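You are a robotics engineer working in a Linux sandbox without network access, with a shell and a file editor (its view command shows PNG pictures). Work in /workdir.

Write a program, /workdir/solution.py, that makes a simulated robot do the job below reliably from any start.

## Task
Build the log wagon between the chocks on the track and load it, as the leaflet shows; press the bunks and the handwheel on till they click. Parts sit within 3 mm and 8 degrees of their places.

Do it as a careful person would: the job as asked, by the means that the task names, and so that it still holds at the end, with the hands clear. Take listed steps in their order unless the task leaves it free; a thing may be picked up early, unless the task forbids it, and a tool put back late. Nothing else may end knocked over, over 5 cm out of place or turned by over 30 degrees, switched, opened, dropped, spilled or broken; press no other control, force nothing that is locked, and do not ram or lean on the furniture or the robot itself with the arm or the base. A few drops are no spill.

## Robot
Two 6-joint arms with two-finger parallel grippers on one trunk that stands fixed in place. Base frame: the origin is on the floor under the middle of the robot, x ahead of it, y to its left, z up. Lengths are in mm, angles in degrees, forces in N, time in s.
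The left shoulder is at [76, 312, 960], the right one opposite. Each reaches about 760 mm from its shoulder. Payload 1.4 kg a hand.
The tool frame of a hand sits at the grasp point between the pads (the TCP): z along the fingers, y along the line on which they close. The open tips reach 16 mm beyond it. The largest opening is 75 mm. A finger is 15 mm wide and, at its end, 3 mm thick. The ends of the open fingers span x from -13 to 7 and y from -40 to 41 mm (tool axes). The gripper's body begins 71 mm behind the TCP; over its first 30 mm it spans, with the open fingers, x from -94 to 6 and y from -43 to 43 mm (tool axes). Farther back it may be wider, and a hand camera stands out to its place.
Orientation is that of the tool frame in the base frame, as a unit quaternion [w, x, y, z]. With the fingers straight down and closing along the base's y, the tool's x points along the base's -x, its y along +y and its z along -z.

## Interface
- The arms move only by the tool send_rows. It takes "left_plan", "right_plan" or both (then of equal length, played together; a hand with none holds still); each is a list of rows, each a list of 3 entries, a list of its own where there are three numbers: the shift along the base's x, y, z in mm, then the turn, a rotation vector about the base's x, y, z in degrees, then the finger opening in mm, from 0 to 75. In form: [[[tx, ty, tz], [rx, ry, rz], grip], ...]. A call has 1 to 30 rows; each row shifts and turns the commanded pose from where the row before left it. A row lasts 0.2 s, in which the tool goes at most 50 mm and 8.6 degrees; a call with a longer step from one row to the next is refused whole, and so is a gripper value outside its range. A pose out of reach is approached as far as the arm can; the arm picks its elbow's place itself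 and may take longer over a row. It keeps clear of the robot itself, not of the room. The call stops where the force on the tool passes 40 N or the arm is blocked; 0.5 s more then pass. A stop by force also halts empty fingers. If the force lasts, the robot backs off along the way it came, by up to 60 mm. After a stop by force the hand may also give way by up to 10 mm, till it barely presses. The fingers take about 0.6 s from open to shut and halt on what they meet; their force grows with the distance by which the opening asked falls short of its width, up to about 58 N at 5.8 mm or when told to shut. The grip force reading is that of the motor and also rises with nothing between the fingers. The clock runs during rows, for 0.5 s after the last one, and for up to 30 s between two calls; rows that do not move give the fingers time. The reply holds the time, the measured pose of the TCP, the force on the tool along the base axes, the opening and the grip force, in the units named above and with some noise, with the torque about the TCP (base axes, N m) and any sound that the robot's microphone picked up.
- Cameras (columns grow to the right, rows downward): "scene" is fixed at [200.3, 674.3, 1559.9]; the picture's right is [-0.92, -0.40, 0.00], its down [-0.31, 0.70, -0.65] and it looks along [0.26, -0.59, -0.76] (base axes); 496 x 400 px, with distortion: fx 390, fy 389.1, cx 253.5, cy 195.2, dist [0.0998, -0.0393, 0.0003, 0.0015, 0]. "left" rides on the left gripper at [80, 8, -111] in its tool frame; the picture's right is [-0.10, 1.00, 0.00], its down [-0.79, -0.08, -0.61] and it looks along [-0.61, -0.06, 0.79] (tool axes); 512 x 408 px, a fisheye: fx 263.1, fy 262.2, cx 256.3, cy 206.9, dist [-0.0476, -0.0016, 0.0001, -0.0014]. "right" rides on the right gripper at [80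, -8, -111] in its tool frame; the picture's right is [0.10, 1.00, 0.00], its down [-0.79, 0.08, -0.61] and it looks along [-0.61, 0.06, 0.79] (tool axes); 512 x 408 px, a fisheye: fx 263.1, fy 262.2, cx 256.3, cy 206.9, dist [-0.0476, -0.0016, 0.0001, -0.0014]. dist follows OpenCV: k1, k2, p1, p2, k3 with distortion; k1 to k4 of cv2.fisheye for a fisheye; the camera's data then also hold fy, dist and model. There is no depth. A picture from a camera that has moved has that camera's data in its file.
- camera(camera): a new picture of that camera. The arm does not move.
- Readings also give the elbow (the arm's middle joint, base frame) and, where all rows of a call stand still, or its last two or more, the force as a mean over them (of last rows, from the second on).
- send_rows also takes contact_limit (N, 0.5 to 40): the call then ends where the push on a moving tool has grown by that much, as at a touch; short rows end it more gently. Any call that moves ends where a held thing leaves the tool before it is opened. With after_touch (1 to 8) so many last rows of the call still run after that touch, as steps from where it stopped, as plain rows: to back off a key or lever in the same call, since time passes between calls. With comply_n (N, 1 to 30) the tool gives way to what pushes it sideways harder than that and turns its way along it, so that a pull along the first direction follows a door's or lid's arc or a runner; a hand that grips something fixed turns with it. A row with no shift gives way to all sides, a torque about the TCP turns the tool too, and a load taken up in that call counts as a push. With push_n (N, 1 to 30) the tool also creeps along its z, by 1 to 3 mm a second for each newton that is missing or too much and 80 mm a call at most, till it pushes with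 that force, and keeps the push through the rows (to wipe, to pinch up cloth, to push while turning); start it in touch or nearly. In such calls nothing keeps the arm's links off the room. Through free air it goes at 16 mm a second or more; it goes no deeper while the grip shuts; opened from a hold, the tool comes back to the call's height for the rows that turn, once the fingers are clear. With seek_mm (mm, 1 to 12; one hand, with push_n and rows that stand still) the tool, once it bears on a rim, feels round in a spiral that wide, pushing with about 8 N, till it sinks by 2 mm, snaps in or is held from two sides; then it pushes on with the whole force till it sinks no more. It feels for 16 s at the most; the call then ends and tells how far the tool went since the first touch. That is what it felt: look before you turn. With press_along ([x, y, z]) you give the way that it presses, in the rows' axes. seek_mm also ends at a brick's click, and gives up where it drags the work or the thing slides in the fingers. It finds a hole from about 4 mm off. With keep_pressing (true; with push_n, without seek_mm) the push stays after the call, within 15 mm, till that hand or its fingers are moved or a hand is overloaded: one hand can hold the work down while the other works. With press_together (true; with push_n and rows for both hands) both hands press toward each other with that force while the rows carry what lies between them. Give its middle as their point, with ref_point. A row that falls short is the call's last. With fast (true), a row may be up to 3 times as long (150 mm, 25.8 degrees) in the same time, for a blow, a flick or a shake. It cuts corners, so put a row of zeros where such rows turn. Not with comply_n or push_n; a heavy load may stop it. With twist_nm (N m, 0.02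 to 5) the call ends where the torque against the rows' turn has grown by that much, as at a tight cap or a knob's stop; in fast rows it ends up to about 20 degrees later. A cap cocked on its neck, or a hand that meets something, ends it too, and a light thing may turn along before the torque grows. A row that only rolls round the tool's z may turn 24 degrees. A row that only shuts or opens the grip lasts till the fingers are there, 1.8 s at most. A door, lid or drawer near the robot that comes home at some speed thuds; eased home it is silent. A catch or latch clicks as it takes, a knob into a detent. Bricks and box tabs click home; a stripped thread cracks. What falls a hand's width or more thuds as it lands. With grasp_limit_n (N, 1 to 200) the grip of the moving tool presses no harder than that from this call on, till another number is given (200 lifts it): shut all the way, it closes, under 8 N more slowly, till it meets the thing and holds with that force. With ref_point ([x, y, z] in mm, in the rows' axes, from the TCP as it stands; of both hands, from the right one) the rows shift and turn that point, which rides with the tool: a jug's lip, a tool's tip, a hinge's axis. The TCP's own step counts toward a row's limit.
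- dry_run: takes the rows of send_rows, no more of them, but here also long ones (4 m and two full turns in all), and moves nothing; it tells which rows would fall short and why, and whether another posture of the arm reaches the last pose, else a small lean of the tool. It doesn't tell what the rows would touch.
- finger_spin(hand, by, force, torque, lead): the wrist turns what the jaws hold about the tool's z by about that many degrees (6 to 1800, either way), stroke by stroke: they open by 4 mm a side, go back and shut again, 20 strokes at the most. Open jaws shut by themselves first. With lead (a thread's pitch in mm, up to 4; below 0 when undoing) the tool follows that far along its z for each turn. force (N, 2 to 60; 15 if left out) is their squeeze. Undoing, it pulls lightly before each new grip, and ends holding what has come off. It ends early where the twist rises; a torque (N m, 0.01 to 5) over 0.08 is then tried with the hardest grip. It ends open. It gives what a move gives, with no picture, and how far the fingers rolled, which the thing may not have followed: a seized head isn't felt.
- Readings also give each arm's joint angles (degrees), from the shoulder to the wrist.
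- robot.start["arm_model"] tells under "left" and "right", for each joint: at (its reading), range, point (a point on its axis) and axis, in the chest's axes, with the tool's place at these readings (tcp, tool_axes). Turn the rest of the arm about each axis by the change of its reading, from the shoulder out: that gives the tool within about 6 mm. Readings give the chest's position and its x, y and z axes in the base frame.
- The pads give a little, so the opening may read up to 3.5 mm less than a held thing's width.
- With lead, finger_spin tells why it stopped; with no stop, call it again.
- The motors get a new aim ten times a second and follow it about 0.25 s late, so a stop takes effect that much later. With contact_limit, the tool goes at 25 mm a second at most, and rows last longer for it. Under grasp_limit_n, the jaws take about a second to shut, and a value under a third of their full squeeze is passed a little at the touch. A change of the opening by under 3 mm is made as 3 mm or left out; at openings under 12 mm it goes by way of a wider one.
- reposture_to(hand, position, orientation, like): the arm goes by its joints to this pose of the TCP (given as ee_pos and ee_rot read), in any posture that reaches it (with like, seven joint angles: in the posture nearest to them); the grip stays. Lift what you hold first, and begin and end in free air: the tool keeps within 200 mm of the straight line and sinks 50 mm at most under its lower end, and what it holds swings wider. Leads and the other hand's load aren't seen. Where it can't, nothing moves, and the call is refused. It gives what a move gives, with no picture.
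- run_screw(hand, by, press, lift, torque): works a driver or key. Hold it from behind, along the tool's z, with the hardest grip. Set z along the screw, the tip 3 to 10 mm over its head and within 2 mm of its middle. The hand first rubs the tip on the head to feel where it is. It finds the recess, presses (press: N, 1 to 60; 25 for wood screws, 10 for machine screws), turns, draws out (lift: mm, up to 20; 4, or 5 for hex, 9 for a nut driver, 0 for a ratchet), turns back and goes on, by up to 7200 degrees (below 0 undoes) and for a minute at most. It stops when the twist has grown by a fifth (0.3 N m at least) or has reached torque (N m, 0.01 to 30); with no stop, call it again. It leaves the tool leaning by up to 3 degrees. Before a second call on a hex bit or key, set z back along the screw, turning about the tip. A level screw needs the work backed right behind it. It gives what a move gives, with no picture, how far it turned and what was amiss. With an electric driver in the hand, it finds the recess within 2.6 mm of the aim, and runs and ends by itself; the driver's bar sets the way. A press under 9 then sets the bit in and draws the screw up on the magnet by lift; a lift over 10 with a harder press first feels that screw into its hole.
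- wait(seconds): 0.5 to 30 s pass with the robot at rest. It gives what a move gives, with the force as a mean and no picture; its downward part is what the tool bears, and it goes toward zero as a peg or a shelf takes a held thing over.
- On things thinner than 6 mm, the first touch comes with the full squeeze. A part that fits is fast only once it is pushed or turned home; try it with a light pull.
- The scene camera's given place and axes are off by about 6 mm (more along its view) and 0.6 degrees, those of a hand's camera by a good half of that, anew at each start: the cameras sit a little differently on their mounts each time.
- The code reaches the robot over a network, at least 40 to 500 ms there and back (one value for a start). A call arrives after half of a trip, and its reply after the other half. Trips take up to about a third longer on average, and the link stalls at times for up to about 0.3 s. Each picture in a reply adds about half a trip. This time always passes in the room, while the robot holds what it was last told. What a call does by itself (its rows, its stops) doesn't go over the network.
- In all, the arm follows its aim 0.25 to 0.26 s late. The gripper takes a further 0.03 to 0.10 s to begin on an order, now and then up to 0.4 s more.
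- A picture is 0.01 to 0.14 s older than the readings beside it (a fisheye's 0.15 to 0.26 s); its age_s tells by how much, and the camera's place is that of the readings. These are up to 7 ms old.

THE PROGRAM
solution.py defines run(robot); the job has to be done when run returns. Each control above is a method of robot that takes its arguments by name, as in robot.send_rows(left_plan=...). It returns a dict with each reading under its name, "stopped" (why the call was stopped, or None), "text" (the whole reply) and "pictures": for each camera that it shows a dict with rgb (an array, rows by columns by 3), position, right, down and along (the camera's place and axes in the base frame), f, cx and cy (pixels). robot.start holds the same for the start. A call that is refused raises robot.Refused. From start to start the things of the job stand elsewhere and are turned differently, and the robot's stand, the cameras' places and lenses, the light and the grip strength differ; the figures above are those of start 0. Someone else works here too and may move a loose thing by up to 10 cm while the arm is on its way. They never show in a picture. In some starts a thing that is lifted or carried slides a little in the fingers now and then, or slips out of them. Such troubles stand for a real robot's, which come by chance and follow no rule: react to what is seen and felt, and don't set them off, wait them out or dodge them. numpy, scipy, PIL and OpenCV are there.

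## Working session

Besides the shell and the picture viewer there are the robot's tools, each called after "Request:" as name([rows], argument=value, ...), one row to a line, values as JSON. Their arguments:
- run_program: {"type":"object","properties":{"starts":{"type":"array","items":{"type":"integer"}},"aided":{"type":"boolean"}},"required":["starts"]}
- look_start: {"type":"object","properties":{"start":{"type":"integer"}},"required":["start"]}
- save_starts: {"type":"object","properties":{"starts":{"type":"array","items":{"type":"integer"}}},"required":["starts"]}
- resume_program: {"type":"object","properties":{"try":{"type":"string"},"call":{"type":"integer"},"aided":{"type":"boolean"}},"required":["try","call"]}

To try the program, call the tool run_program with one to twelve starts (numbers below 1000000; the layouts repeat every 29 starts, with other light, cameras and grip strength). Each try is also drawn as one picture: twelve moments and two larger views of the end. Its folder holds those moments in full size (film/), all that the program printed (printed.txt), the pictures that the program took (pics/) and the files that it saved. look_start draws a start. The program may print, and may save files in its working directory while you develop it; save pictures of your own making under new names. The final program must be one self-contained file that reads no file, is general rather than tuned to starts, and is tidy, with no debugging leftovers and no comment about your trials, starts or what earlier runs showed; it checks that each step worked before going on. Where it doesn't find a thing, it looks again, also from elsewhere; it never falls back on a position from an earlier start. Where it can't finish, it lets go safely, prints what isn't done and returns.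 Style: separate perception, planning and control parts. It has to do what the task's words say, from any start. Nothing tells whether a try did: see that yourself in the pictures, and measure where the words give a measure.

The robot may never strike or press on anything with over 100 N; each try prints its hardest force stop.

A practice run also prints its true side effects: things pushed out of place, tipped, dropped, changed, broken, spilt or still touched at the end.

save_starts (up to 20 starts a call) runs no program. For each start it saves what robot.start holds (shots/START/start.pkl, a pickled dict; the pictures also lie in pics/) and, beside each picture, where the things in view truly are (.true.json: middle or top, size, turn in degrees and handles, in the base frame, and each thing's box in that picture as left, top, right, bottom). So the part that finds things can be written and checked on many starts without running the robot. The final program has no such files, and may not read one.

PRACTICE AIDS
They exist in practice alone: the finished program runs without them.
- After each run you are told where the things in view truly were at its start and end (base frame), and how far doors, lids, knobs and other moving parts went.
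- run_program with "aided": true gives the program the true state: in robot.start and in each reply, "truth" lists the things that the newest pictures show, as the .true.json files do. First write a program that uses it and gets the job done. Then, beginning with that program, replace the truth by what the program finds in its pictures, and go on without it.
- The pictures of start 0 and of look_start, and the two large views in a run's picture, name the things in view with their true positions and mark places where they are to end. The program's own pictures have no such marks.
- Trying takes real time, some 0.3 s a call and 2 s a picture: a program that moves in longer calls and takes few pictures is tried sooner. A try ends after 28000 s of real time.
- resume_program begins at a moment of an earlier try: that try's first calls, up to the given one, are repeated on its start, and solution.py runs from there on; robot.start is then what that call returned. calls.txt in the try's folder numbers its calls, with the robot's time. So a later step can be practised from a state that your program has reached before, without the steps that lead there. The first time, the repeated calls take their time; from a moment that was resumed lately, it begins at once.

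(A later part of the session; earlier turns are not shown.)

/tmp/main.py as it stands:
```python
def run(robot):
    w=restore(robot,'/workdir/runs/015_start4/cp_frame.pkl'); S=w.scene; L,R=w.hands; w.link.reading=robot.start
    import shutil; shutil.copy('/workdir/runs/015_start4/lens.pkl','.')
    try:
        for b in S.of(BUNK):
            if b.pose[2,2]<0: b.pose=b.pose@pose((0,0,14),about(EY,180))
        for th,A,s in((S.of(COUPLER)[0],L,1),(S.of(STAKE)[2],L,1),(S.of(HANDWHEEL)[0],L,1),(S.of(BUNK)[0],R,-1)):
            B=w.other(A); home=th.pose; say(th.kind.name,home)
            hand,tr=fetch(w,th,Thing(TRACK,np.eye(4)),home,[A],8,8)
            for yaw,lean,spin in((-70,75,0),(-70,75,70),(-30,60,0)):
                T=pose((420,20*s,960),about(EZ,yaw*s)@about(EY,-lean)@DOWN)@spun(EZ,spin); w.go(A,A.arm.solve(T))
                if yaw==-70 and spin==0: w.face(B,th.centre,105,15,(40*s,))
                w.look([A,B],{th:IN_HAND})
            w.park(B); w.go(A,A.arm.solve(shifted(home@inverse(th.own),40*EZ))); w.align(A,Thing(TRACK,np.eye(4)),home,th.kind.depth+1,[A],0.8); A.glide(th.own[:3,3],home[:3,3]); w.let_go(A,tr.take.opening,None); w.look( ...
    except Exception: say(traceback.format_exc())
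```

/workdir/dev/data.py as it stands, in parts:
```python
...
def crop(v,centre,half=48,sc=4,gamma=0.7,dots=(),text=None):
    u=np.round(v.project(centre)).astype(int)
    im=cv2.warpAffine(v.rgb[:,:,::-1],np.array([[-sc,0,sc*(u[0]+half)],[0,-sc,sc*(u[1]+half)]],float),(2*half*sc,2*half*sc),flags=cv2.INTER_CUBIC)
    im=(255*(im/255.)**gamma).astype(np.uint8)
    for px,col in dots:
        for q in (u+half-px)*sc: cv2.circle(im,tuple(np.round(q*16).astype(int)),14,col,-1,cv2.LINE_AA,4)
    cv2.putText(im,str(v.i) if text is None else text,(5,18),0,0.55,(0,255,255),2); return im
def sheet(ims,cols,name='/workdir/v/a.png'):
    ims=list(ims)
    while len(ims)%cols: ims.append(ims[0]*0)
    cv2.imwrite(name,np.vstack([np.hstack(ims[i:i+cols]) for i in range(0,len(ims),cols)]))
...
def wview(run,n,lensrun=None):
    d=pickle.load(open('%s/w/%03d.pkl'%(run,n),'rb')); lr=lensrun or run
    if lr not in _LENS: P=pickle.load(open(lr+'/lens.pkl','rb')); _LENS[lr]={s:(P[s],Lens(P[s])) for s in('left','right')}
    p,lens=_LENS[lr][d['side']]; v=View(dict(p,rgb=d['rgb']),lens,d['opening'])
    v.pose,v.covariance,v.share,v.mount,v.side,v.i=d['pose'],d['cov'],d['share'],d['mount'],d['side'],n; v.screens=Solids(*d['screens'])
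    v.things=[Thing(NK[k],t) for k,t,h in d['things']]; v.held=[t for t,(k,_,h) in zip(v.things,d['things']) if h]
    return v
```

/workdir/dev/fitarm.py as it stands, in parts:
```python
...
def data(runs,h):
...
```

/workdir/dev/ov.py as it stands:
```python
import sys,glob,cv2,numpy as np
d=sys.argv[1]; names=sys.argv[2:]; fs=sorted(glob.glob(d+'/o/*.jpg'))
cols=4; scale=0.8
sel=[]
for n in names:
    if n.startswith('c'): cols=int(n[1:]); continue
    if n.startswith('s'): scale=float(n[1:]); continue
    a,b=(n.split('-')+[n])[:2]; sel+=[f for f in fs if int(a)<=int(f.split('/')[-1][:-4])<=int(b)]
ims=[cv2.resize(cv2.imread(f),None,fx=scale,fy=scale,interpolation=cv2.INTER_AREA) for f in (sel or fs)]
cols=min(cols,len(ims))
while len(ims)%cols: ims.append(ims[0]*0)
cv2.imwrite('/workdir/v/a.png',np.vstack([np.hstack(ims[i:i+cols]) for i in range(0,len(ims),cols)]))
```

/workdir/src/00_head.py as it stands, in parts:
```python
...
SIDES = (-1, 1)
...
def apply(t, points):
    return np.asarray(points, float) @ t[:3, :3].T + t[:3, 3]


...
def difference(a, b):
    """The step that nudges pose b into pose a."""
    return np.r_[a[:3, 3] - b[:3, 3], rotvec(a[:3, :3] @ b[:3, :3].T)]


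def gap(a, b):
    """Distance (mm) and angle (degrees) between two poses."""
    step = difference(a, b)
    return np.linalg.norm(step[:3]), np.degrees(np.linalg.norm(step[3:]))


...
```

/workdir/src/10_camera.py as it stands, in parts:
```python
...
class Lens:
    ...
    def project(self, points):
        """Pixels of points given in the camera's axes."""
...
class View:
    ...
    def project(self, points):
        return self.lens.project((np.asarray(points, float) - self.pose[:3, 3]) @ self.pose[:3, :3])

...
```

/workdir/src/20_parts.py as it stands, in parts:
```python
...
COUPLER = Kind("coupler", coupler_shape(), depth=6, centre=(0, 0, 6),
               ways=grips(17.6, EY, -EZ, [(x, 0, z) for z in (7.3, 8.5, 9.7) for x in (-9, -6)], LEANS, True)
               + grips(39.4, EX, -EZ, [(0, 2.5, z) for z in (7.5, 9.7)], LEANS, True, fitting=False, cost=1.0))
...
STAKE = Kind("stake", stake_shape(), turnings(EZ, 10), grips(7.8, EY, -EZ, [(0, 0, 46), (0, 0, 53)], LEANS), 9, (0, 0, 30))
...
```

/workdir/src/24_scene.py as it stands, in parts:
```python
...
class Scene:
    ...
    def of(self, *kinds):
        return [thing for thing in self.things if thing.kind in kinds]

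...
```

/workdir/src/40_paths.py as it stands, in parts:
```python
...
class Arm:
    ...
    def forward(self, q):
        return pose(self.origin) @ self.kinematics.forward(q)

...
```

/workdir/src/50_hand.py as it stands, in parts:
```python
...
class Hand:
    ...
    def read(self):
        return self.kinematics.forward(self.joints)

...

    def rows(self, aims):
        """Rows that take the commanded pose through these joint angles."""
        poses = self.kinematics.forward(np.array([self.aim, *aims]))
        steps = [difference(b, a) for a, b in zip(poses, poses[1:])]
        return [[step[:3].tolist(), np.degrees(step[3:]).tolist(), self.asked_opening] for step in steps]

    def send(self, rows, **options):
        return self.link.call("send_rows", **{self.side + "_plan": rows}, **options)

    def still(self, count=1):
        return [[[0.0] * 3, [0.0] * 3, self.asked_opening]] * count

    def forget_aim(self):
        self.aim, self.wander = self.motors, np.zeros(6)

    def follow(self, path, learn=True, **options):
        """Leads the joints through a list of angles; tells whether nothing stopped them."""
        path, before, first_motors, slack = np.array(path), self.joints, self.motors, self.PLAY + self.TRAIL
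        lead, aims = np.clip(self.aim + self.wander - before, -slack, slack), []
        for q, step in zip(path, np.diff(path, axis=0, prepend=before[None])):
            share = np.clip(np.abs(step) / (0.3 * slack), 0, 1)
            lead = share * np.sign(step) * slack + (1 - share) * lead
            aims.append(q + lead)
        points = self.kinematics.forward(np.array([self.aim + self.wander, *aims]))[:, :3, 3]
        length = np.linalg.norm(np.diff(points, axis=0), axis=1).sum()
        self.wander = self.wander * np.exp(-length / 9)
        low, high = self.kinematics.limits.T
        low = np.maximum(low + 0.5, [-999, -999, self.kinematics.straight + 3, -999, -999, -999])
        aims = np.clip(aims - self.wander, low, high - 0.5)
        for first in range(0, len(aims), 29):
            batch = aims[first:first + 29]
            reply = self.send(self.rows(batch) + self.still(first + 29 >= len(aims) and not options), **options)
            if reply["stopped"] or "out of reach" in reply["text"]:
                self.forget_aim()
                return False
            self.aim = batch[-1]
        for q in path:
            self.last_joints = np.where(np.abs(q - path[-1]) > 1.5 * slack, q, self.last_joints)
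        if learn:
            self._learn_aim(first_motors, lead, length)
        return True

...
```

```bash
cd /workdir; cat src/40_paths.py; sed -n 1,144p src/30_arm.py; cat dev/load.py
```

```text
# ======================================================================================================
# Planning: room for the arm
# ======================================================================================================

DOWN = np.diag([-1.0, 1.0, -1.0])
PARKED = np.array([-28.0, 5, 104, 60, 90, 0])


def finger_spheres():
    """Rows of (x, distance from the pad's plane, z, radius, margin) that fill a finger."""
    rows, z = [], Fingers.Z[-1] - 1.2
    while z > Fingers.Z[0]:
        radius = np.interp(z, Fingers.Z, Fingers.THICK) / 2
        front, back = Fingers.FRONT - radius, np.interp(z, Fingers.Z, Fingers.BACK) + radius
        margin = np.interp(z, (-40, 8), (2.5, 0.5))
        rows += [(x, radius, z, radius, margin) for x in np.linspace(back, front, int((front - back) / radius / 2) + 2)]
        z -= 1.7 * radius
    return np.array(rows)


FINGER_SPHERES = finger_spheres()


class Arm:
    """An arm as the planner sees it: true joint angles, in the mat's coordinates."""

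    def __init__(self, start, side):
        self.side = side
        self.kinematics = Kinematics(start, side)
        self.calibration = Calibration(self.kinematics)

    @property
    def origin(self):
        return self.calibration.state[Calibration.ORIGIN]

    @property
    def mount(self):
        return self.calibration.mount

    @property
    def base(self):
        return self.kinematics.points[0] + self.origin

    def solve(self, tools):
        return self.kinematics.solve(pose(-self.origin) @ tools)

    def forward(self, q):
        return pose(self.origin) @ self.kinematics.forward(q)

    def spare(self, q):
        return self.kinematics.spare(q - self.calibration.state[:6] * [0, 0, 0, 1, 1, 1])

    def spheres(self, q, opening):
        """Spheres that fill the arm at an array of postures: centres, radii, and the margins they want."""
        tool, points, axes = self.kinematics.chain(q)
        fingers = [FINGER_SPHERES * [1, side, 1, 1, 1] + [0, side * opening / 2, 0, 0, 0] for side in SIDES]
        lens = self.mount[:3, 3]
        body = [(x, y, -80, 13, 2) for x in np.linspace(-82, -6, 4) for y in np.linspace(-34, 34, 5)]
        body += [(-44, 0, z, 33, 4) for z in (-110, -135, -160)] + [(-80, 0, -102, 20, 3)]
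        body += [(*p, 6, 3) for p in np.linspace((-5, 0, -125), lens - 12 * self.mount[:3, 2], 7)[:-1]]
        body += [(*lens - 12 * self.mount[:3, 2], 17, 2)]
        hand = np.concatenate([*fingers, body])
        centres = hand[:, :3] @ tool[..., :3, :3].swapaxes(-1, -2) + tool[..., None, :3, 3]
        links = [points[..., a, :] + share * (points[..., a + 1, :] - points[..., a, :])
                 for a in (1, 2) for share in np.linspace(0.2, 1, 5)]
        links += [points[..., 4, :], points[..., 4, :] - 30 * axes[..., 4, :]]
        return (np.concatenate([centres, np.stack(links, -2)], -2) + self.origin,
                np.r_[hand[:, 3], [44] * 10, 36, 36], np.r_[hand[:, 4], [8] * 12])

    def solids(self, q, opening):
        """The arm as an obstacle for the other one."""
        tool, points, axes = self.kinematics.chain(q)
        hand = union([Fingers(opening).body, box((-95, 8), both_ways(max(opening / 2 + 26, 47)), (-95, -60)),
                      cylinder((-44, 0, -90), (-44, 0, -200), 34),
                      box((-20, 104), self.mount[1, 3] + np.array([-16, 16]), (-138, -100))])
        links = [cylinder(points[k] - 40 * unit(points[k + 1] - points[k]),
                          points[k + 1] + 40 * unit(points[k + 1] - points[k]), 45) for k in (1, 2)]
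        links.append(cylinder(points[4] + 30 * axes[4], points[4] - 70 * axes[4], 36))
        return (hand.at(tool) + union(links)).at(pose(self.origin))

    def clearance(self, q, opening, obstacles, load=None):
        """Room (mm) beyond the margins, for each of a list of postures; load is points in the tool's axes."""
        centres, radii, margins = self.spheres(q, opening)
        need = radii + margins
        if load is not None:
            tools = self.forward(q)
            centres = np.concatenate([centres, load @ tools[:, :3, :3].swapaxes(1, 2) + tools[:, None, :3, 3]], 1)
            need = np.r_[need, np.zeros(len(load))]
        room = np.full(len(q), 30.0)
        low, high = centres.min(0), centres.max(0)
        for group in np.array_split(np.argsort(need), 4):
            a, b = low[group].min(0), high[group].max(0)
            near = obstacles.near((a + b) / 2, np.linalg.norm(b - a) / 2 + need[group].max() + 30)
            distance = near.distance(centres[:, group].reshape(-1, 3)).reshape(len(q), -1)
            room = np.minimum(room, (distance - need[group]).min(1))
        return room


def plan_path(arm, start, goal, opening, obstacles, load=None):
    """Postures that lead from start to goal with room to spare, or None."""
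    ends = np.array([start, goal])
    end_room = arm.clearance(ends, opening, obstacles, load)
    end_points = arm.forward(ends)[:, :3, 3]
    judged = {}

    def free(a, b):
        key = (*a, *b)
        if key not in judged:
            q = np.linspace(a, b, int(np.abs((b - a) * [1, 1, 0.7, 0.5, 0.5, 0.4]).max() / 1.5) + 2)
            away = np.linalg.norm(arm.forward(q)[:, None, :3, 3] - end_points, axis=2)
            need = np.minimum((np.minimum(end_room, 0.5 * end_room) - 0.5 + 0.15 * away).min(1), 14)
            judged[key] = (arm.clearance(q, opening, obstacles, load) >= need).all()
        return judged[key]

    def raised(q):
        lifts = [(0, 0, 0), (-4, -2, 4), (-9, 0, 4), (-16, 5, 4), (-25, 16, 0), (-38, 32, 0), (-55, 50, 0)]
        limits = arm.kinematics.limits
        options = [q + [0, a, b, c, 0, 0] for a, b, c in lifts]
        for option in options[1:]:
            option[1:4] = np.clip(option[1:4], [-15, 35, limits[3, 0] + 8], [120, 135, limits[3, 1] - 8])
        return options

    routes = [[start, a, b, goal] for a in raised(start) for b in raised(goal)]
    routes.sort(key=lambda route: np.linalg.norm(np.diff(route, axis=0), axis=1).sum())
    for route in routes:
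        if free(route[0], route[1]) and free(route[3], route[2]) and free(route[1], route[2]):
            return route[1:]
    return None


def plan_view(arm, target, opening, obstacles, distance, elevation, azimuths=(0,), screens=None, across=None):
    """A posture from which the camera sees the target from about one of those ways; azimuth 0 is from the shoulder.

    Nothing of the screens may stand in between, and a line of sight across the given one is preferred."""
    bearing = np.degrees(np.arctan2(*(target - arm.base)[1::-1]))
    tools, costs = [], []
    asides = sorted({azimuth + aside for azimuth in azimuths for aside in (0, -20, 20, -40, 40)})
    for far, lower, aside in itertools.product((1.0, 1.2, 1.5, 1.9), (0, 10, 20, 32, -10), asides):
        heading = about(EZ, bearing + aside)
        sight = heading @ about(EY, elevation - lower) @ EX
        eye = target - far * distance * sight
        cost = 6 * (far - 1) + (lower / 16) ** 2 + (np.abs(aside - np.array(azimuths)).min() / 35) ** 2
        if screens is not None:
            cost += 12 * screens.hides(target + 9 * np.r_[np.eye(3), -np.eye(3)[:2]], eye).mean()
        if across is not None:
            cost += 5 * (sight @ across) ** 2
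        for off in (12, 22, 32):
            rot = heading @ about(EY, elevation - lower - off - np.degrees(np.arcsin(arm.mount[2, 2]))) @ DOWN
            tools.append(pose(eye - rot @ arm.mount[:3, 3], rot))
            costs.append(cost + ((off - 22) / 16) ** 2)
    q = arm.solve(np.array(tools))
    order = np.argsort(costs)
    order = order[(arm.spare(q[order]) > 8) & (q[order, 2] < 140)]
    for batch in np.array_split(order, len(order) // 12 + 1) if len(order) else ():
        roomy = batch[arm.clearance(q[batch], opening, obstacles) > 12]
        if len(roomy):
            return q[roomy[0]]
    return None
# ======================================================================================================
# The arms' geometry, and how their true poses differ from their readings
# ======================================================================================================

JOINTS = [0, 1, 3, 4, 5, 6]


def read_pose(reading, side):
    w, x, y, z = reading[side + "_ee_rot"]
    return pose(reading[side + "_ee_pos"], Rotation.from_quat([x, y, z, w]).as_matrix())


class Kinematics:
    """Six joints: one upright, three parallel, and two that cross in the wrist."""

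    def __init__(self, start, side):
        model = start["arm_model"][side]
        chest = pose(start["chest position"], np.array(start["chest axes"]).T)
        self.rest = np.array(model["at"])[JOINTS]
        self.limits = np.array(model["range"])[JOINTS]
        self.points = apply(chest, np.array(model["point"])[JOINTS])
        self.axes = unit(np.array(model["axis"])[JOINTS] @ chest[:3, :3].T)
        self.tool = chest @ pose(model["tcp"], np.array(model["tool_axes"]).T)
        self.tool[:3, :3] = Rotation.from_matrix(self.tool[:3, :3]).as_matrix()
        self.wrist = self.points[5] + self.axes[5] * ((self.points[4] - self.points[5]) @ self.axes[5])
        self.plane = np.cross(self.axes[0], self.axes[1]) + 1j * self.axes[0]
        self.links = np.diff(self.points[1:4] @ self.plane)
        self.straight = self.rest[2] + np.degrees(np.angle(self.links[0] / self.links[1]))

    def chain(self, q):
        """Tool poses, and the joints' points and axes, for an array of joint angles."""
        q = np.radians(np.asarray(q, float) - self.rest)
        t = np.broadcast_to(np.eye(4), q.shape[:-1] + (4, 4))
        points, axes = [], []
        for k in range(6):
            points.append(t[..., :3, :3] @ self.points[k] + t[..., :3, 3])
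            axes.append(t[..., :3, :3] @ self.axes[k])
            step = np.zeros(t.shape) + np.eye(4)
            step[..., :3, :3] = turns(self.axes[k], q[..., k])
            step[..., :3, 3] = self.points[k] - step[..., :3, :3] @ self.points[k]
            t = t @ step
        return t @ self.tool, np.stack(points, -2), np.stack(axes, -2)

    def forward(self, q):
        return self.chain(q)[0]

    def solve(self, t):
        """Joint angles, elbow up, for an array of tool poses; the elbow is straight where one is too far."""
        def angle(axis, a, b):
            return np.arctan2(np.cross(a, b) @ axis, (a * b).sum(-1) - (a @ axis) * (b @ axis))

        up, normal, bend, roll = self.axes[[0, 1, 4, 5]]
        move = np.asarray(t) @ inverse(self.tool)
        wrist = move[..., :3, :3] @ self.wrist + move[..., :3, 3] - self.points[0]
        swing = angle(up, self.wrist - self.points[0], wrist)
        back = turns(up, -swing)
        wrist, rot = (back @ wrist[..., None])[..., 0] + self.points[0], back @ move[..., :3, :3]
        rest = angle(bend, normal, roll)
        flex = np.sign(rest) * np.arccos(np.clip(rot @ roll @ normal, -1, 1)) - rest
        pitch = angle(normal, turns(bend, flex) @ roll, rot @ roll)
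        twist = angle(roll, bend, turns(bend, -flex) @ turns(normal, -pitch) @ rot @ bend)
        target = (wrist - turns(normal, pitch) @ (self.wrist - self.points[3]) - self.points[1]) @ self.plane
        a, b = self.links
        cosine = (np.abs(target) ** 2 - abs(a) ** 2 - abs(b) ** 2) / (2 * abs(a * b))
        elbow = np.angle(a / b) + np.arccos(np.clip(cosine, -1, 1))
        shoulder = np.angle(target / (a + b * np.exp(1j * elbow)))
        change = np.stack([swing, shoulder, elbow, pitch - shoulder - elbow, flex, twist], -1)
        middle = self.limits.mean(1)
        return middle + wrapped(self.rest + np.degrees(change) - middle)

    def spare(self, q):
        """Degrees left to the nearest joint limit; a nearly straight elbow counts as one."""
        low = np.maximum(self.limits[:, 0], [-180, -180, self.straight + 10, -180, 20, -180])
        high = np.minimum(self.limits[:, 1], [180, 180, 180, 180, 160, 180])
        return np.minimum(q - low, high - q).min(-1)


class Calibration:
    """Learns, picture by picture, where an arm's camera truly is when the motors give a reading.

    The state holds the joints' offsets, their sag under gravity, the offset of the mat's coordinates,
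    an error of the camera's mount, and a remainder that holds only near the present posture."""

    MASSES = (1.5, 1.0, 0.5, 0.4, 0.7)
    REMAINDER = np.r_[[1.0] * 3, np.radians([0.3] * 3)]
    ORIGIN = slice(12, 15)

    def __init__(self, kinematics):
        self.kinematics, self.mount, self.posture = kinematics, np.eye(4), None
        self.state = np.r_[np.zeros(6), 0, 0.03, 0.08, 0.4, 0.6, 0, np.zeros(15)]
        spread = np.r_[0.5, 0.6, 0.45, 2.5, 2.2, 2.6, 0.01, 0.05, 0.07, 0.35, 0.9, 0.6, 20, 20, 2,
                       [0.5] * 3, np.radians([0.5] * 3), self.REMAINDER]
        self.covariance = np.diag(spread ** 2)

    def _gravity(self, tool, points, axes):
        centres = [*(points[1:4] + points[2:5]) / 2, points[5], apply(tool, (-45, 0, -90))]
        return np.array([sum(axes[j] @ np.cross(centres[k] - points[j], -9.81e-3 * self.MASSES[k] * EZ)
                             for k in range(max(j - 1, 0), 5)) for j in range(6)])

    def _near(self, q):
        return 1.0 if self.posture is None else np.exp(-(np.linalg.norm(q - self.posture) / 45) ** 2)

    def _predict(self, read):
        """The camera's pose at a reading of the tool's pose, and its derivative by the state."""
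        q = self.kinematics.solve(read)
        plain = self.kinematics.chain(q)
        load = self._gravity(*plain)
        tool, points, axes = self.kinematics.chain(q + self.state[:6] + self.state[6:12] * load)
        camera = tool @ inverse(plain[0]) @ read @ self.mount @ nudged(np.eye(4), self.state[15:21])
        joints = np.radians(np.c_[np.cross(axes, camera[:3, 3] - points), axes].T)
        jacobian = np.c_[joints, joints * load, np.eye(6, 3), np.kron(np.eye(2), camera[:3, :3]), np.eye(6)]
        return nudged(shifted(camera, self.state[self.ORIGIN]), self._near(q) * self.state[21:]), jacobian

    def tool(self, read):
        return self._predict(read)[0] @ inverse(self.mount)

    def reading_for(self, tool):
        read = tool
        for _ in range(3):
            read = read @ inverse(self.tool(read)) @ tool
        return read

    def expect(self, read):
        """The camera's pose at this reading, with its covariance."""
        q = self.kinematics.solve(read)
        kept = 0.95 * self._near(q)
        self.state[21:] *= kept / 0.95
        self.covariance[21:] *= kept
        self.covariance[:, 21:] *= kept
        self.covariance[21:, 21:] += np.diag((1 - kept ** 2) * self.REMAINDER ** 2)
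        self.posture = q
        camera, jacobian = self._predict(read)
        return camera, jacobian @ self.covariance @ jacobian.T

    def learn(self, read, camera, covariance):
        """Takes in the camera's pose and its covariance, as they are once a picture has been fitted."""
        state, spread = self.state.copy(), self.covariance
        for _ in range(3):
            expected, jacobian = self._predict(read)
            before = jacobian @ spread @ jacobian.T
            gain = spread @ jacobian.T @ np.linalg.inv(before)
            self.state = state + gain @ (difference(camera, expected) + jacobian @ (self.state - state))
        values, vectors = np.linalg.eigh(before - covariance)
        self.covariance = spread - gain @ (vectors * np.maximum(values, 0)) @ vectors.T @ gain.T
import glob,pickle,json,time,sys,os
for _f in sorted(glob.glob('/workdir/src/*.py')): exec(compile(open(_f).read(),_f,'exec'))
np.set_printoptions(precision=2, suppress=True, linewidth=200)
```

```bash
cd /workdir; python - <<'P'
s=open('src/50_hand.py').read()
s=s.replace('''    def rows(self, aims):
        """Rows that take the commanded pose through these joint angles."""
        poses = self.kinematics.forward(np.array([self.aim, *aims]))
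        steps = [difference(b, a) for a, b in zip(poses, poses[1:])]
        return [[step[:3].tolist(), np.degrees(step[3:]).tolist(), self.asked_opening] for step in steps]
''','''    def rows(self, aims):
        """Rows that take the commanded pose through these joint angles."""
        poses, rows = self.kinematics.forward(np.array([self.aim, *aims])), []
        for a, b in zip(poses, poses[1:]):
            count = int((np.array(gap(a, b)) / (45, 8.2)).max()) + 1
            step = difference(b, a) / count
            rows += [[step[:3].tolist(), np.degrees(step[3:]).tolist(), self.asked_opening]] * count
        return rows
''')
s=s.replace('''        for first in range(0, len(aims), 29):
            batch = aims[first:first + 29]
            reply = self.send(self.rows(batch) + self.still(first + 29 >= len(aims) and not options), **options)
            if reply["stopped"] or "out of reach" in reply["text"]:
                self.forget_aim()
                return False
            self.aim = batch[-1]
''','''        rows = self.rows(aims) + self.still(not options)
        for first in range(0, len(rows), 30):
            reply = self.send(rows[first:first + 30], **options)
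            if reply["stopped"] or "out of reach" in reply["text"]:
                self.forget_aim()
                return False
        self.aim = aims[-1]
''')
open('src/50_hand.py','w').write(s)
m=open('/tmp/main.py').read()
m=m.replace("((S.of(COUPLER)[0],L,1),(S.of(STAKE)[2],L,1)","((S.of(STAKE)[2],L,1)")
open('/tmp/main.py','w').write(m)
P
dev/mk.sh dev/dbg.py dev/surv.py dev/ex9.py /tmp/main.py
cat > /tmp/a.py <<'P'
exec(open('/workdir/dev/data.py').read())
ims=[]
for n in (252,253,255,256):
    try: v=wview('runs/022_start4',n)
    except Exception as e: print(n,e); continue
    th=v.held[0] if v.held else [t for t in v.things if t.kind is COUPLER][0]
    sq=np.array([(-11.1+4*a,4*b,0) for a in SIDES for b in SIDES])
    ims.append(crop(v,th.centre,half=60,sc=5,dots=[(v.project(apply(th.pose,sq)),(0,0,255))]))
sheet(ims,2)
P
python /tmp/a.py; ls runs/022_start4/w
```

```text
1974 solution.py
240.pkl
243.pkl
249.pkl
252.pkl
253.pkl
255.pkl
256.pkl
258.pkl
259.pkl
```

Request:
resume_program(try="015_start4", call=236)

```text
start 4: the program ran to its end; ended at 617 s after 158 calls; force stops 0; side effects: none; picture: runs/023_start4/film.png
truly, at the start (base frame, mm): wheelset middle [292.0, -56.0, 764.0], turned 33.0 degrees; wheelset middle [310.0, -160.0, 768.0], turned -88.0 degrees; wagon frame middle [401.0, 402.0, 785.0], turned -5.0 degrees; knuckle coupler middle [426.0, 312.0, 756.0], turned -95.0 degrees; knuckle coupler middle [490.0, 286.0, 756.0], turned -42.0 degrees; stake middle [272.0, 325.0, 783.0], turned -95.0 degrees; stake middle [309.0, 321.0, 783.0], turned -95.0 degrees; stake middle [346.0, 318.0, 783.0], turned -95.0 degrees; stake middle [383.0, 315.0, 783.0], turned -95.0 degrees; log middle [506.0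, -169.0, 765.0], turned -88.0 degrees; log middle [450.0, -170.0, 765.0], turned -88.0 degrees; log middle [394.0, -172.0, 765.0], turned -88.0 degrees; log bunk middle [272.0, -230.0, 757.0], turned 98.0 degrees; log bunk middle [313.0, -292.0, 755.0], turned 78.0 degrees; brake handwheel middle [627.0, 332.0, 748.0], turned -155.0 degrees; chocked track middle [435.0, 100.0, 758.0], turned -90.0 degrees
truly, at the end (base frame, mm): wheelset middle [435.0, 152.0, 784.0], turned -90.0 degrees; wheelset middle [435.0, 48.0, 784.0], turned -90.0 degrees; wagon frame middle [436.0, 100.0, 810.0], turned -90.0 degrees; knuckle coupler middle [426.0, 311.0, 756.0], turned -95.0 degrees; knuckle coupler middle [490.0, 286.0, 756.0], turned -41.0 degrees; stake middle [273.0, 324.0, 783.0], turned -95.0 degrees; stake middle [310.0, 321.0, 783.0], turned -95.0 degrees; stake middle [346.0, 318.0, 783.0], turned -95.0 degrees; stake middle [417.0, 423.0, 754.0], turned 90.0 degrees; log middle [506.0, -169.0, 765.0], turned -88.0 degrees; log middle [450.0, -170.0, 765.0], turned -88.0 degrees; log middle [394.0, -172.0, 765.0], turned -88.0 degrees; log bunk middle [271.0, -230.0, 757.0], turned 98.0 degrees; log bunk middle [313.0, -292.0, 755.0], turned 78.0 degrees; wheel and log board middle [392.0, -172.0, 748.0], turned -88.0 degrees; wagon frame board middle [398.0, 362.0, 752.0], turned -95.0 degrees
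```

View /workdir/v/a.png

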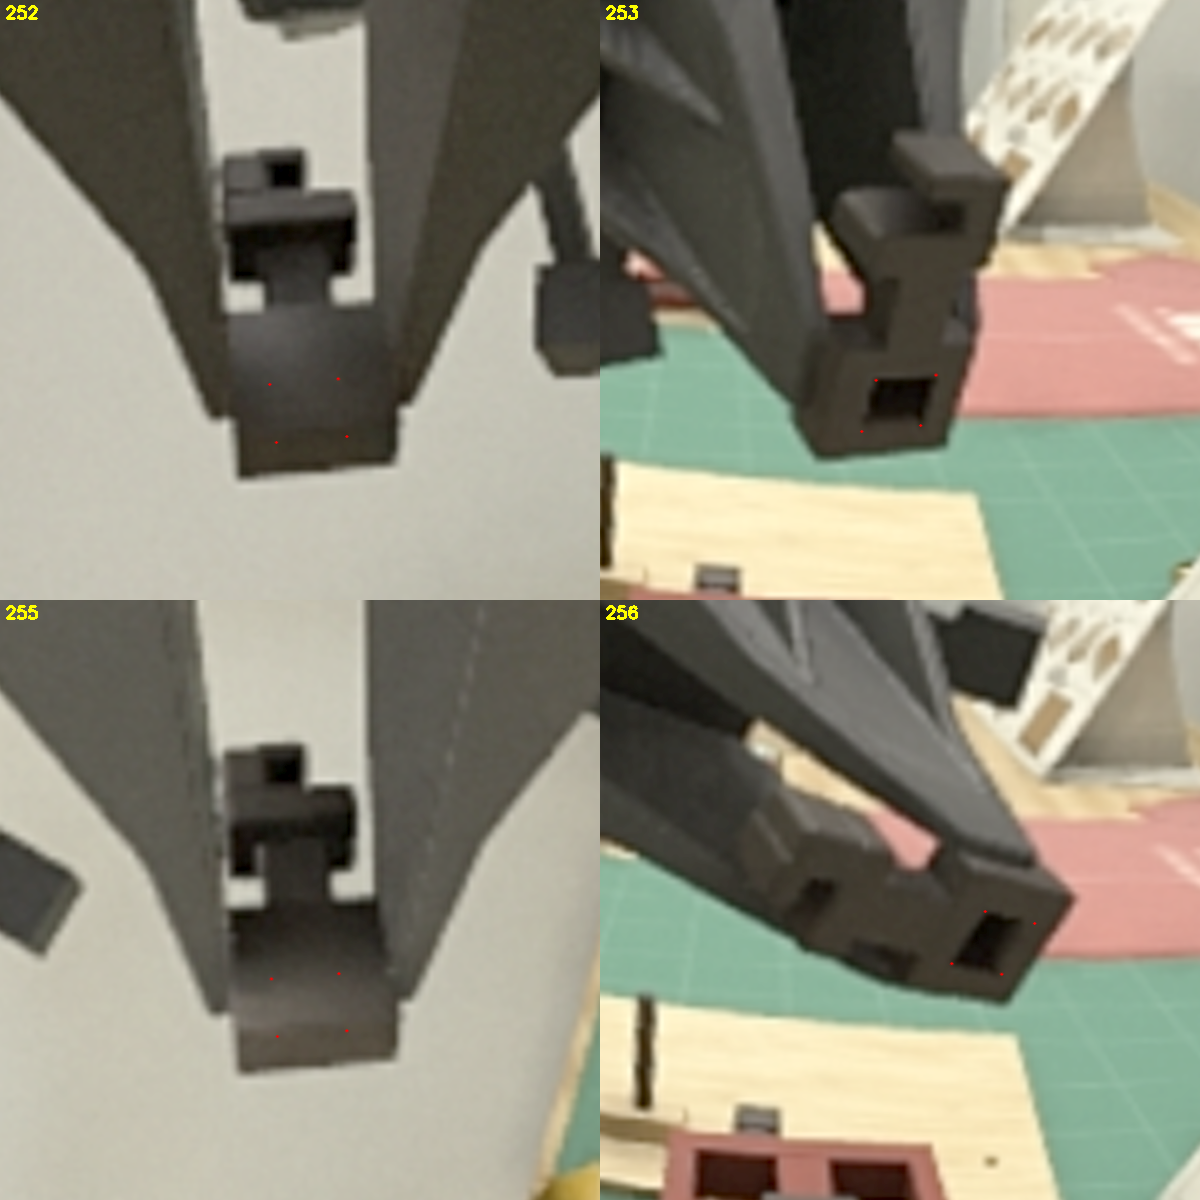

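```bash
cd /workdir; cut -c1-230 runs/023_start4/log.txt | head -90; python dev/ov.py runs/023_start4 s0.6 c5
```

```text
[236 0s] stake [[  1.    -0.    -0.01 369.08]
 [  0.     1.    -0.   312.08]
 [  0.01   0.     1.   753.74]
 [  0.     0.     0.     1.  ]]
[236 0s] TRANSFER stake left cost 0.00 [ 0.14  0.12 -0.98] [ 0.14  0.12 -0.98]
[240 2s]   look 240 left share 0.95 innov [ 1.51 -0.68  0.99 -0.57 -0.33  0.22] doubt 0.25
[240 2s]       stake 0.70/72 own moved [ 0.11 -0.04  0.27  0.69 -1.06 -6.01] at [369.19 312.04 754.01]
[243 2s]   look 243 left share 0.96 innov [ 0.08 -0.06  0.08  0.03  0.02 -0.02] doubt 0.22
[243 2s]       stake 0.65/72 own moved [-0.14 -0.16  0.47  0.1  -0.88 -0.18] at [369.05 311.88 754.48]
[249 2s]   look 249 left share 0.95 innov [ 0.03 -0.14 -0.29 -0.03 -0.04 -0.14] doubt 0.23
[249 2s]       stake 0.75/54 own moved [ 0.6   0.69 -2.14 -0.1  -0.95  0.01] at [367.75 310.38 781.96]
[249 2s] held 6.6
[253 3s]   look 252 left share 0.00 innov [-1.43 -0.72 -1.29  0.59 -0.07 -0.36] doubt 1.24
[253 3s]   look 253 right share 0.00 innov [-1.32 -0.19  0.84  0.4  -0.4   0.36] doubt 1.47
[253 3s]       stake 0.63/56 0.49/69 own moved [-0.06 -0.    0.1  -0.55  5.13  0.11] at [433.83 -27.35 934.75]
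[256 3s]   look 255 left share 0.95 innov [ 0.55  0.09  0.69  0.24 -0.23  0.16] doubt 0.48
[256 3s]   look 256 right share 0.00 innov [ 1.54 -0.01  0.68 -0.05  0.41  0.05] doubt 1.18
[256 3s]       stake 0.59/81 0.50/74 own moved [  0.63   0.03  -1.69   1.19 -10.53  -0.18] at [446.86 -22.69 944.49]
[259 4s]   look 258 left share 0.00 innov [-1.23 -0.89  0.31  0.51 -0.12 -0.33] doubt 1.07
[259 4s]   look 259 right share 0.00 innov [ 0.09 -0.   -0.25 -0.05  0.01 -0.02] doubt 1.19
[259 4s]       stake 0.70/54 0.48/45 own moved [-1.3  -0.12  3.51 -0.98  8.12  0.17] at [456.08   0.98 922.18]
[262 4s]   look 262 left share 0.96 innov [ 1.1  -0.15  0.91 -0.54 -0.35  0.29] doubt 0.26
[262 4s]       stake 0.75/54 own moved [ 0.78  0.14 -2.18  0.33 -3.08 -0.05] at [370.01 312.32 798.35]
[264 5s]   look 264 left share 0.96 innov [-0.13 -0.26 -0.    0.09  0.07 -0.  ] doubt 0.23
[264 5s]       stake 0.75/54 own moved [ 0.76  0.08 -2.08  0.21 -1.09 -0.03] at [370.14 310.08 772.82]
[292 5s]   look 292 left share 0.95 innov [ 0.31 -0.03 -0.14  0.01  0.08 -0.12] doubt 0.26
[292 5s]       stake MISSING own moved [ 0.  0.  0.  0. -0.  0.] at [370.21 313.71 758.  ]
[292 5s] handwheel [[  1.     0.     0.07 613.56]
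 [  0.     1.    -0.03 329.65]
 [ -0.07   0.03   1.   741.98]
 [  0.     0.     0.     1.  ]]
[292 5s] TRANSFER handwheel left cost 0.76 [ 0.43 -0.06 -0.9 ] [ 0.43 -0.06 -0.9 ]
[295 5s]   look 295 left share 0.91 innov [ 2.04 -0.67  4.13 -0.18 -0.5   0.19] doubt 0.23
[295 5s]       handwheel 0.64/143 own moved [ 0.65 -0.11 -0.46 -1.48 -1.62 -5.26] at [614.21 329.53 741.52]
[298 5s]   look 298 left share 0.89 innov [ 0.22 -0.58  0.03  0.04  0.07 -0.01] doubt 0.22
[298 5s]       handwheel 0.65/148 own moved [ 2.29 -1.29 -1.   -0.36 -1.25  0.05] at [616.49 328.24 740.52]
[305 6s]   look 305 left share 0.91 innov [-0.56  0.44 -1.09  0.04  0.02  0.06] doubt 0.22
[305 6s]       handwheel 0.56/133 own moved [ 0.04 -0.27 -1.1   0.06  0.11 -0.03] at [613.57 328.04 762.98]
[305 6s] held 24.2
[309 7s]   look 308 left share 0.00 innov [-0.7  -0.75 -1.27  0.45 -0.05 -0.24] doubt 1.09
[309 7s]   look 309 right share 0.68 innov [-1.88  0.94  0.71 -0.14 -0.31  0.42] doubt 0.94
[309 7s]       handwheel 0.58/132 0.54/57 own moved [ 0.59 -0.06 -0.55 -2.43 -3.65  1.24] at [421.93   3.18 946.41]
[312 7s]   look 311 left share 0.94 innov [ 0.48  0.32 -0.02  0.21  0.02  0.01] doubt 0.44
[312 7s]   look 312 right share 0.75 innov [ 0.39  0.12 -0.05 -0.11 -0.03 -0.03] doubt 0.68
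[312 7s]       handwheel 0.40/134 0.70/58 own moved [-1.35 -0.66  0.6   2.17  2.43 -1.1 ] at [430.57   7.58 951.75]
[315 8s]   look 314 left share 0.00 innov [ 0.01  0.18  0.3   0.1  -0.13  0.02] doubt 1.46
[315 8s]   look 315 right share 0.63 innov [ 2.04 -0.7  -1.46 -0.38 -0.48 -0.64] doubt 0.77
[315 8s]       handwheel 0.61/133 0.33/21 own moved [ 1.14  0.89 -0.69  0.58  1.64 -0.3 ] at [435.51  11.75 954.77]
[320 8s]   look 320 left share 0.94 innov [ 3.51  1.46  3.92 -0.26 -0.75  0.26] doubt 0.23
[320 8s]       handwheel 0.54/134 own moved [ 0.49 -0.08 -0.6  -0.38 -0.29  0.19] at [614.03 333.39 780.17]
[322 9s]   look 322 left share 0.93 innov [ 0.34 -1.91 -0.19  0.06 -0.08 -0.26] doubt 0.21
[322 9s]       handwheel 0.63/132 own moved [-1.28 -0.02  1.73  0.19 -0.52 -0.12] at [614.55 326.91 756.15]
[329 9s]   look 329 left share 0.90 innov [-0.24  0.23 -0.7  -0.02  0.11 -0.09] doubt 0.21
[329 9s]       handwheel 0.65/133 own moved [-0.29 -0.02  0.38  0.16 -0.09 -0.08] at [612.35 328.34 756.45]
[347 9s]   look 347 left share 0.90 innov [ 0.1  -0.2  -0.47  0.02  0.09  0.13] doubt 0.21
[347 9s]       handwheel 0.66/144 own moved [-1.82  0.11 -0.64 -0.48 -2.54 -0.31] at [611.99 329.86 741.11]
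[347 9s] bunk [[  -0.13   -0.99   -0.01  257.96]
 [   0.99   -0.13    0.02 -232.52]
 [  -0.02   -0.      1.    750.03]
 [   0.      0.      0.      1.  ]]
[347 9s] TRANSFER bunk right cost 0.23 [ 0.01 -0.02 -1.  ] [ 0.01 -0.02 -1.  ]
[351 10s]   look 351 right share 0.97 innov [ 0.49 -0.34 -0.6  -0.03 -0.06 -0.17] doubt 0.24
[351 10s]       bunk 0.83/104 own moved [ 0.35  0.24 -0.74  0.1   0.15  0.02] at [ 258.3  -232.28  749.29]
[354 10s]   look 354 right share 0.97 innov [-0.31 -0.02  0.01  0.01  0.12 -0.06] doubt 0.22
[354 10s]       bunk 0.84/104 own moved [ 0.16  0.06 -0.15  0.36 -0.18 -0.09] at [ 258.46 -232.22  749.13]
[360 10s]   look 360 right share 0.97 innov [ 0.5   0.07 -0.05  0.03 -0.03  0.01] doubt 0.22
[360 10s]       bunk 0.80/79 own moved [-0.57  0.12  0.7   0.29 -0.4   0.48] at [ 260.81 -232.42  771.81]
[360 10s] held 17.2
[364 11s]   look 363 right share 0.77 innov [-0.52 -0.3  -1.02 -0.07 -0.26  0.42] doubt 0.87
[364 11s]   look 364 left share 0.00 innov [-0.   -0.59 -1.69  0.51  0.11  0.22] doubt 0.97
[364 11s]       bunk 0.72/83 0.70/109 own moved [ 0.55 -0.18 -0.87  0.12  0.97 -0.01] at [425.71  -3.24 953.78]
[367 11s]   look 366 right share 0.83 innov [-0.34 -0.76 -0.25 -0.28 -0.16  0.3 ] doubt 0.65
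[367 11s]   look 367 left share 0.00 innov [-0.03 -0.25 -0.16 -0.   -0.01 -0.05] doubt 0.83
[367 11s]       bunk 0.69/85 0.82/99 own moved [-0.02  0.18  0.11 -0.63  0.29  0.03] at [425.45  -5.34 954.19]
[370 12s]   look 369 right share 0.69 innov [ 1.17 -0.5   0.27 -0.44 -0.24 -0.4 ] doubt 0.86
[370 12s]   look 370 left share 0.00 innov [-0.48 -0.32  0.64 -0.07  0.02 -0.12] doubt 0.87
[370 12s]       bunk 0.74/80 0.65/60 own moved [-0.56  0.25  1.1  -0.04 -0.56 -0.24] at [441.56 -20.38 951.4 ]
[373 12s]   look 373 right share 0.97 innov [ 0.38  0.48 -0.43  0.12 -0.03  0.01] doubt 0.25
[373 12s]       bunk 0.81/78 own moved [ 0.14 -0.1  -0.49 -0.26 -0.52  0.33] at [ 251.7  -226.36  787.55]
[375 12s]   look 375 right share 0.97 innov [-0.35 -0.76  0.13 -0.11  0.06 -0.16] doubt 0.23
[375 12s]       bunk 0.83/79 own moved [-0.01 -0.    0.    0.16 -0.02  0.01] at [ 258.97 -231.52  766.38]
[394 13s]   look 394 right share 0.97 innov [ 0.39  0.37 -0.09  0.1  -0.1  -0.05] doubt 0.23
[394 13s]       bunk 0.87/104 own moved [-0.69 -0.09 -0.47  0.16  0.59 -0.03] at [ 257.17 -232.39  749.33]
```

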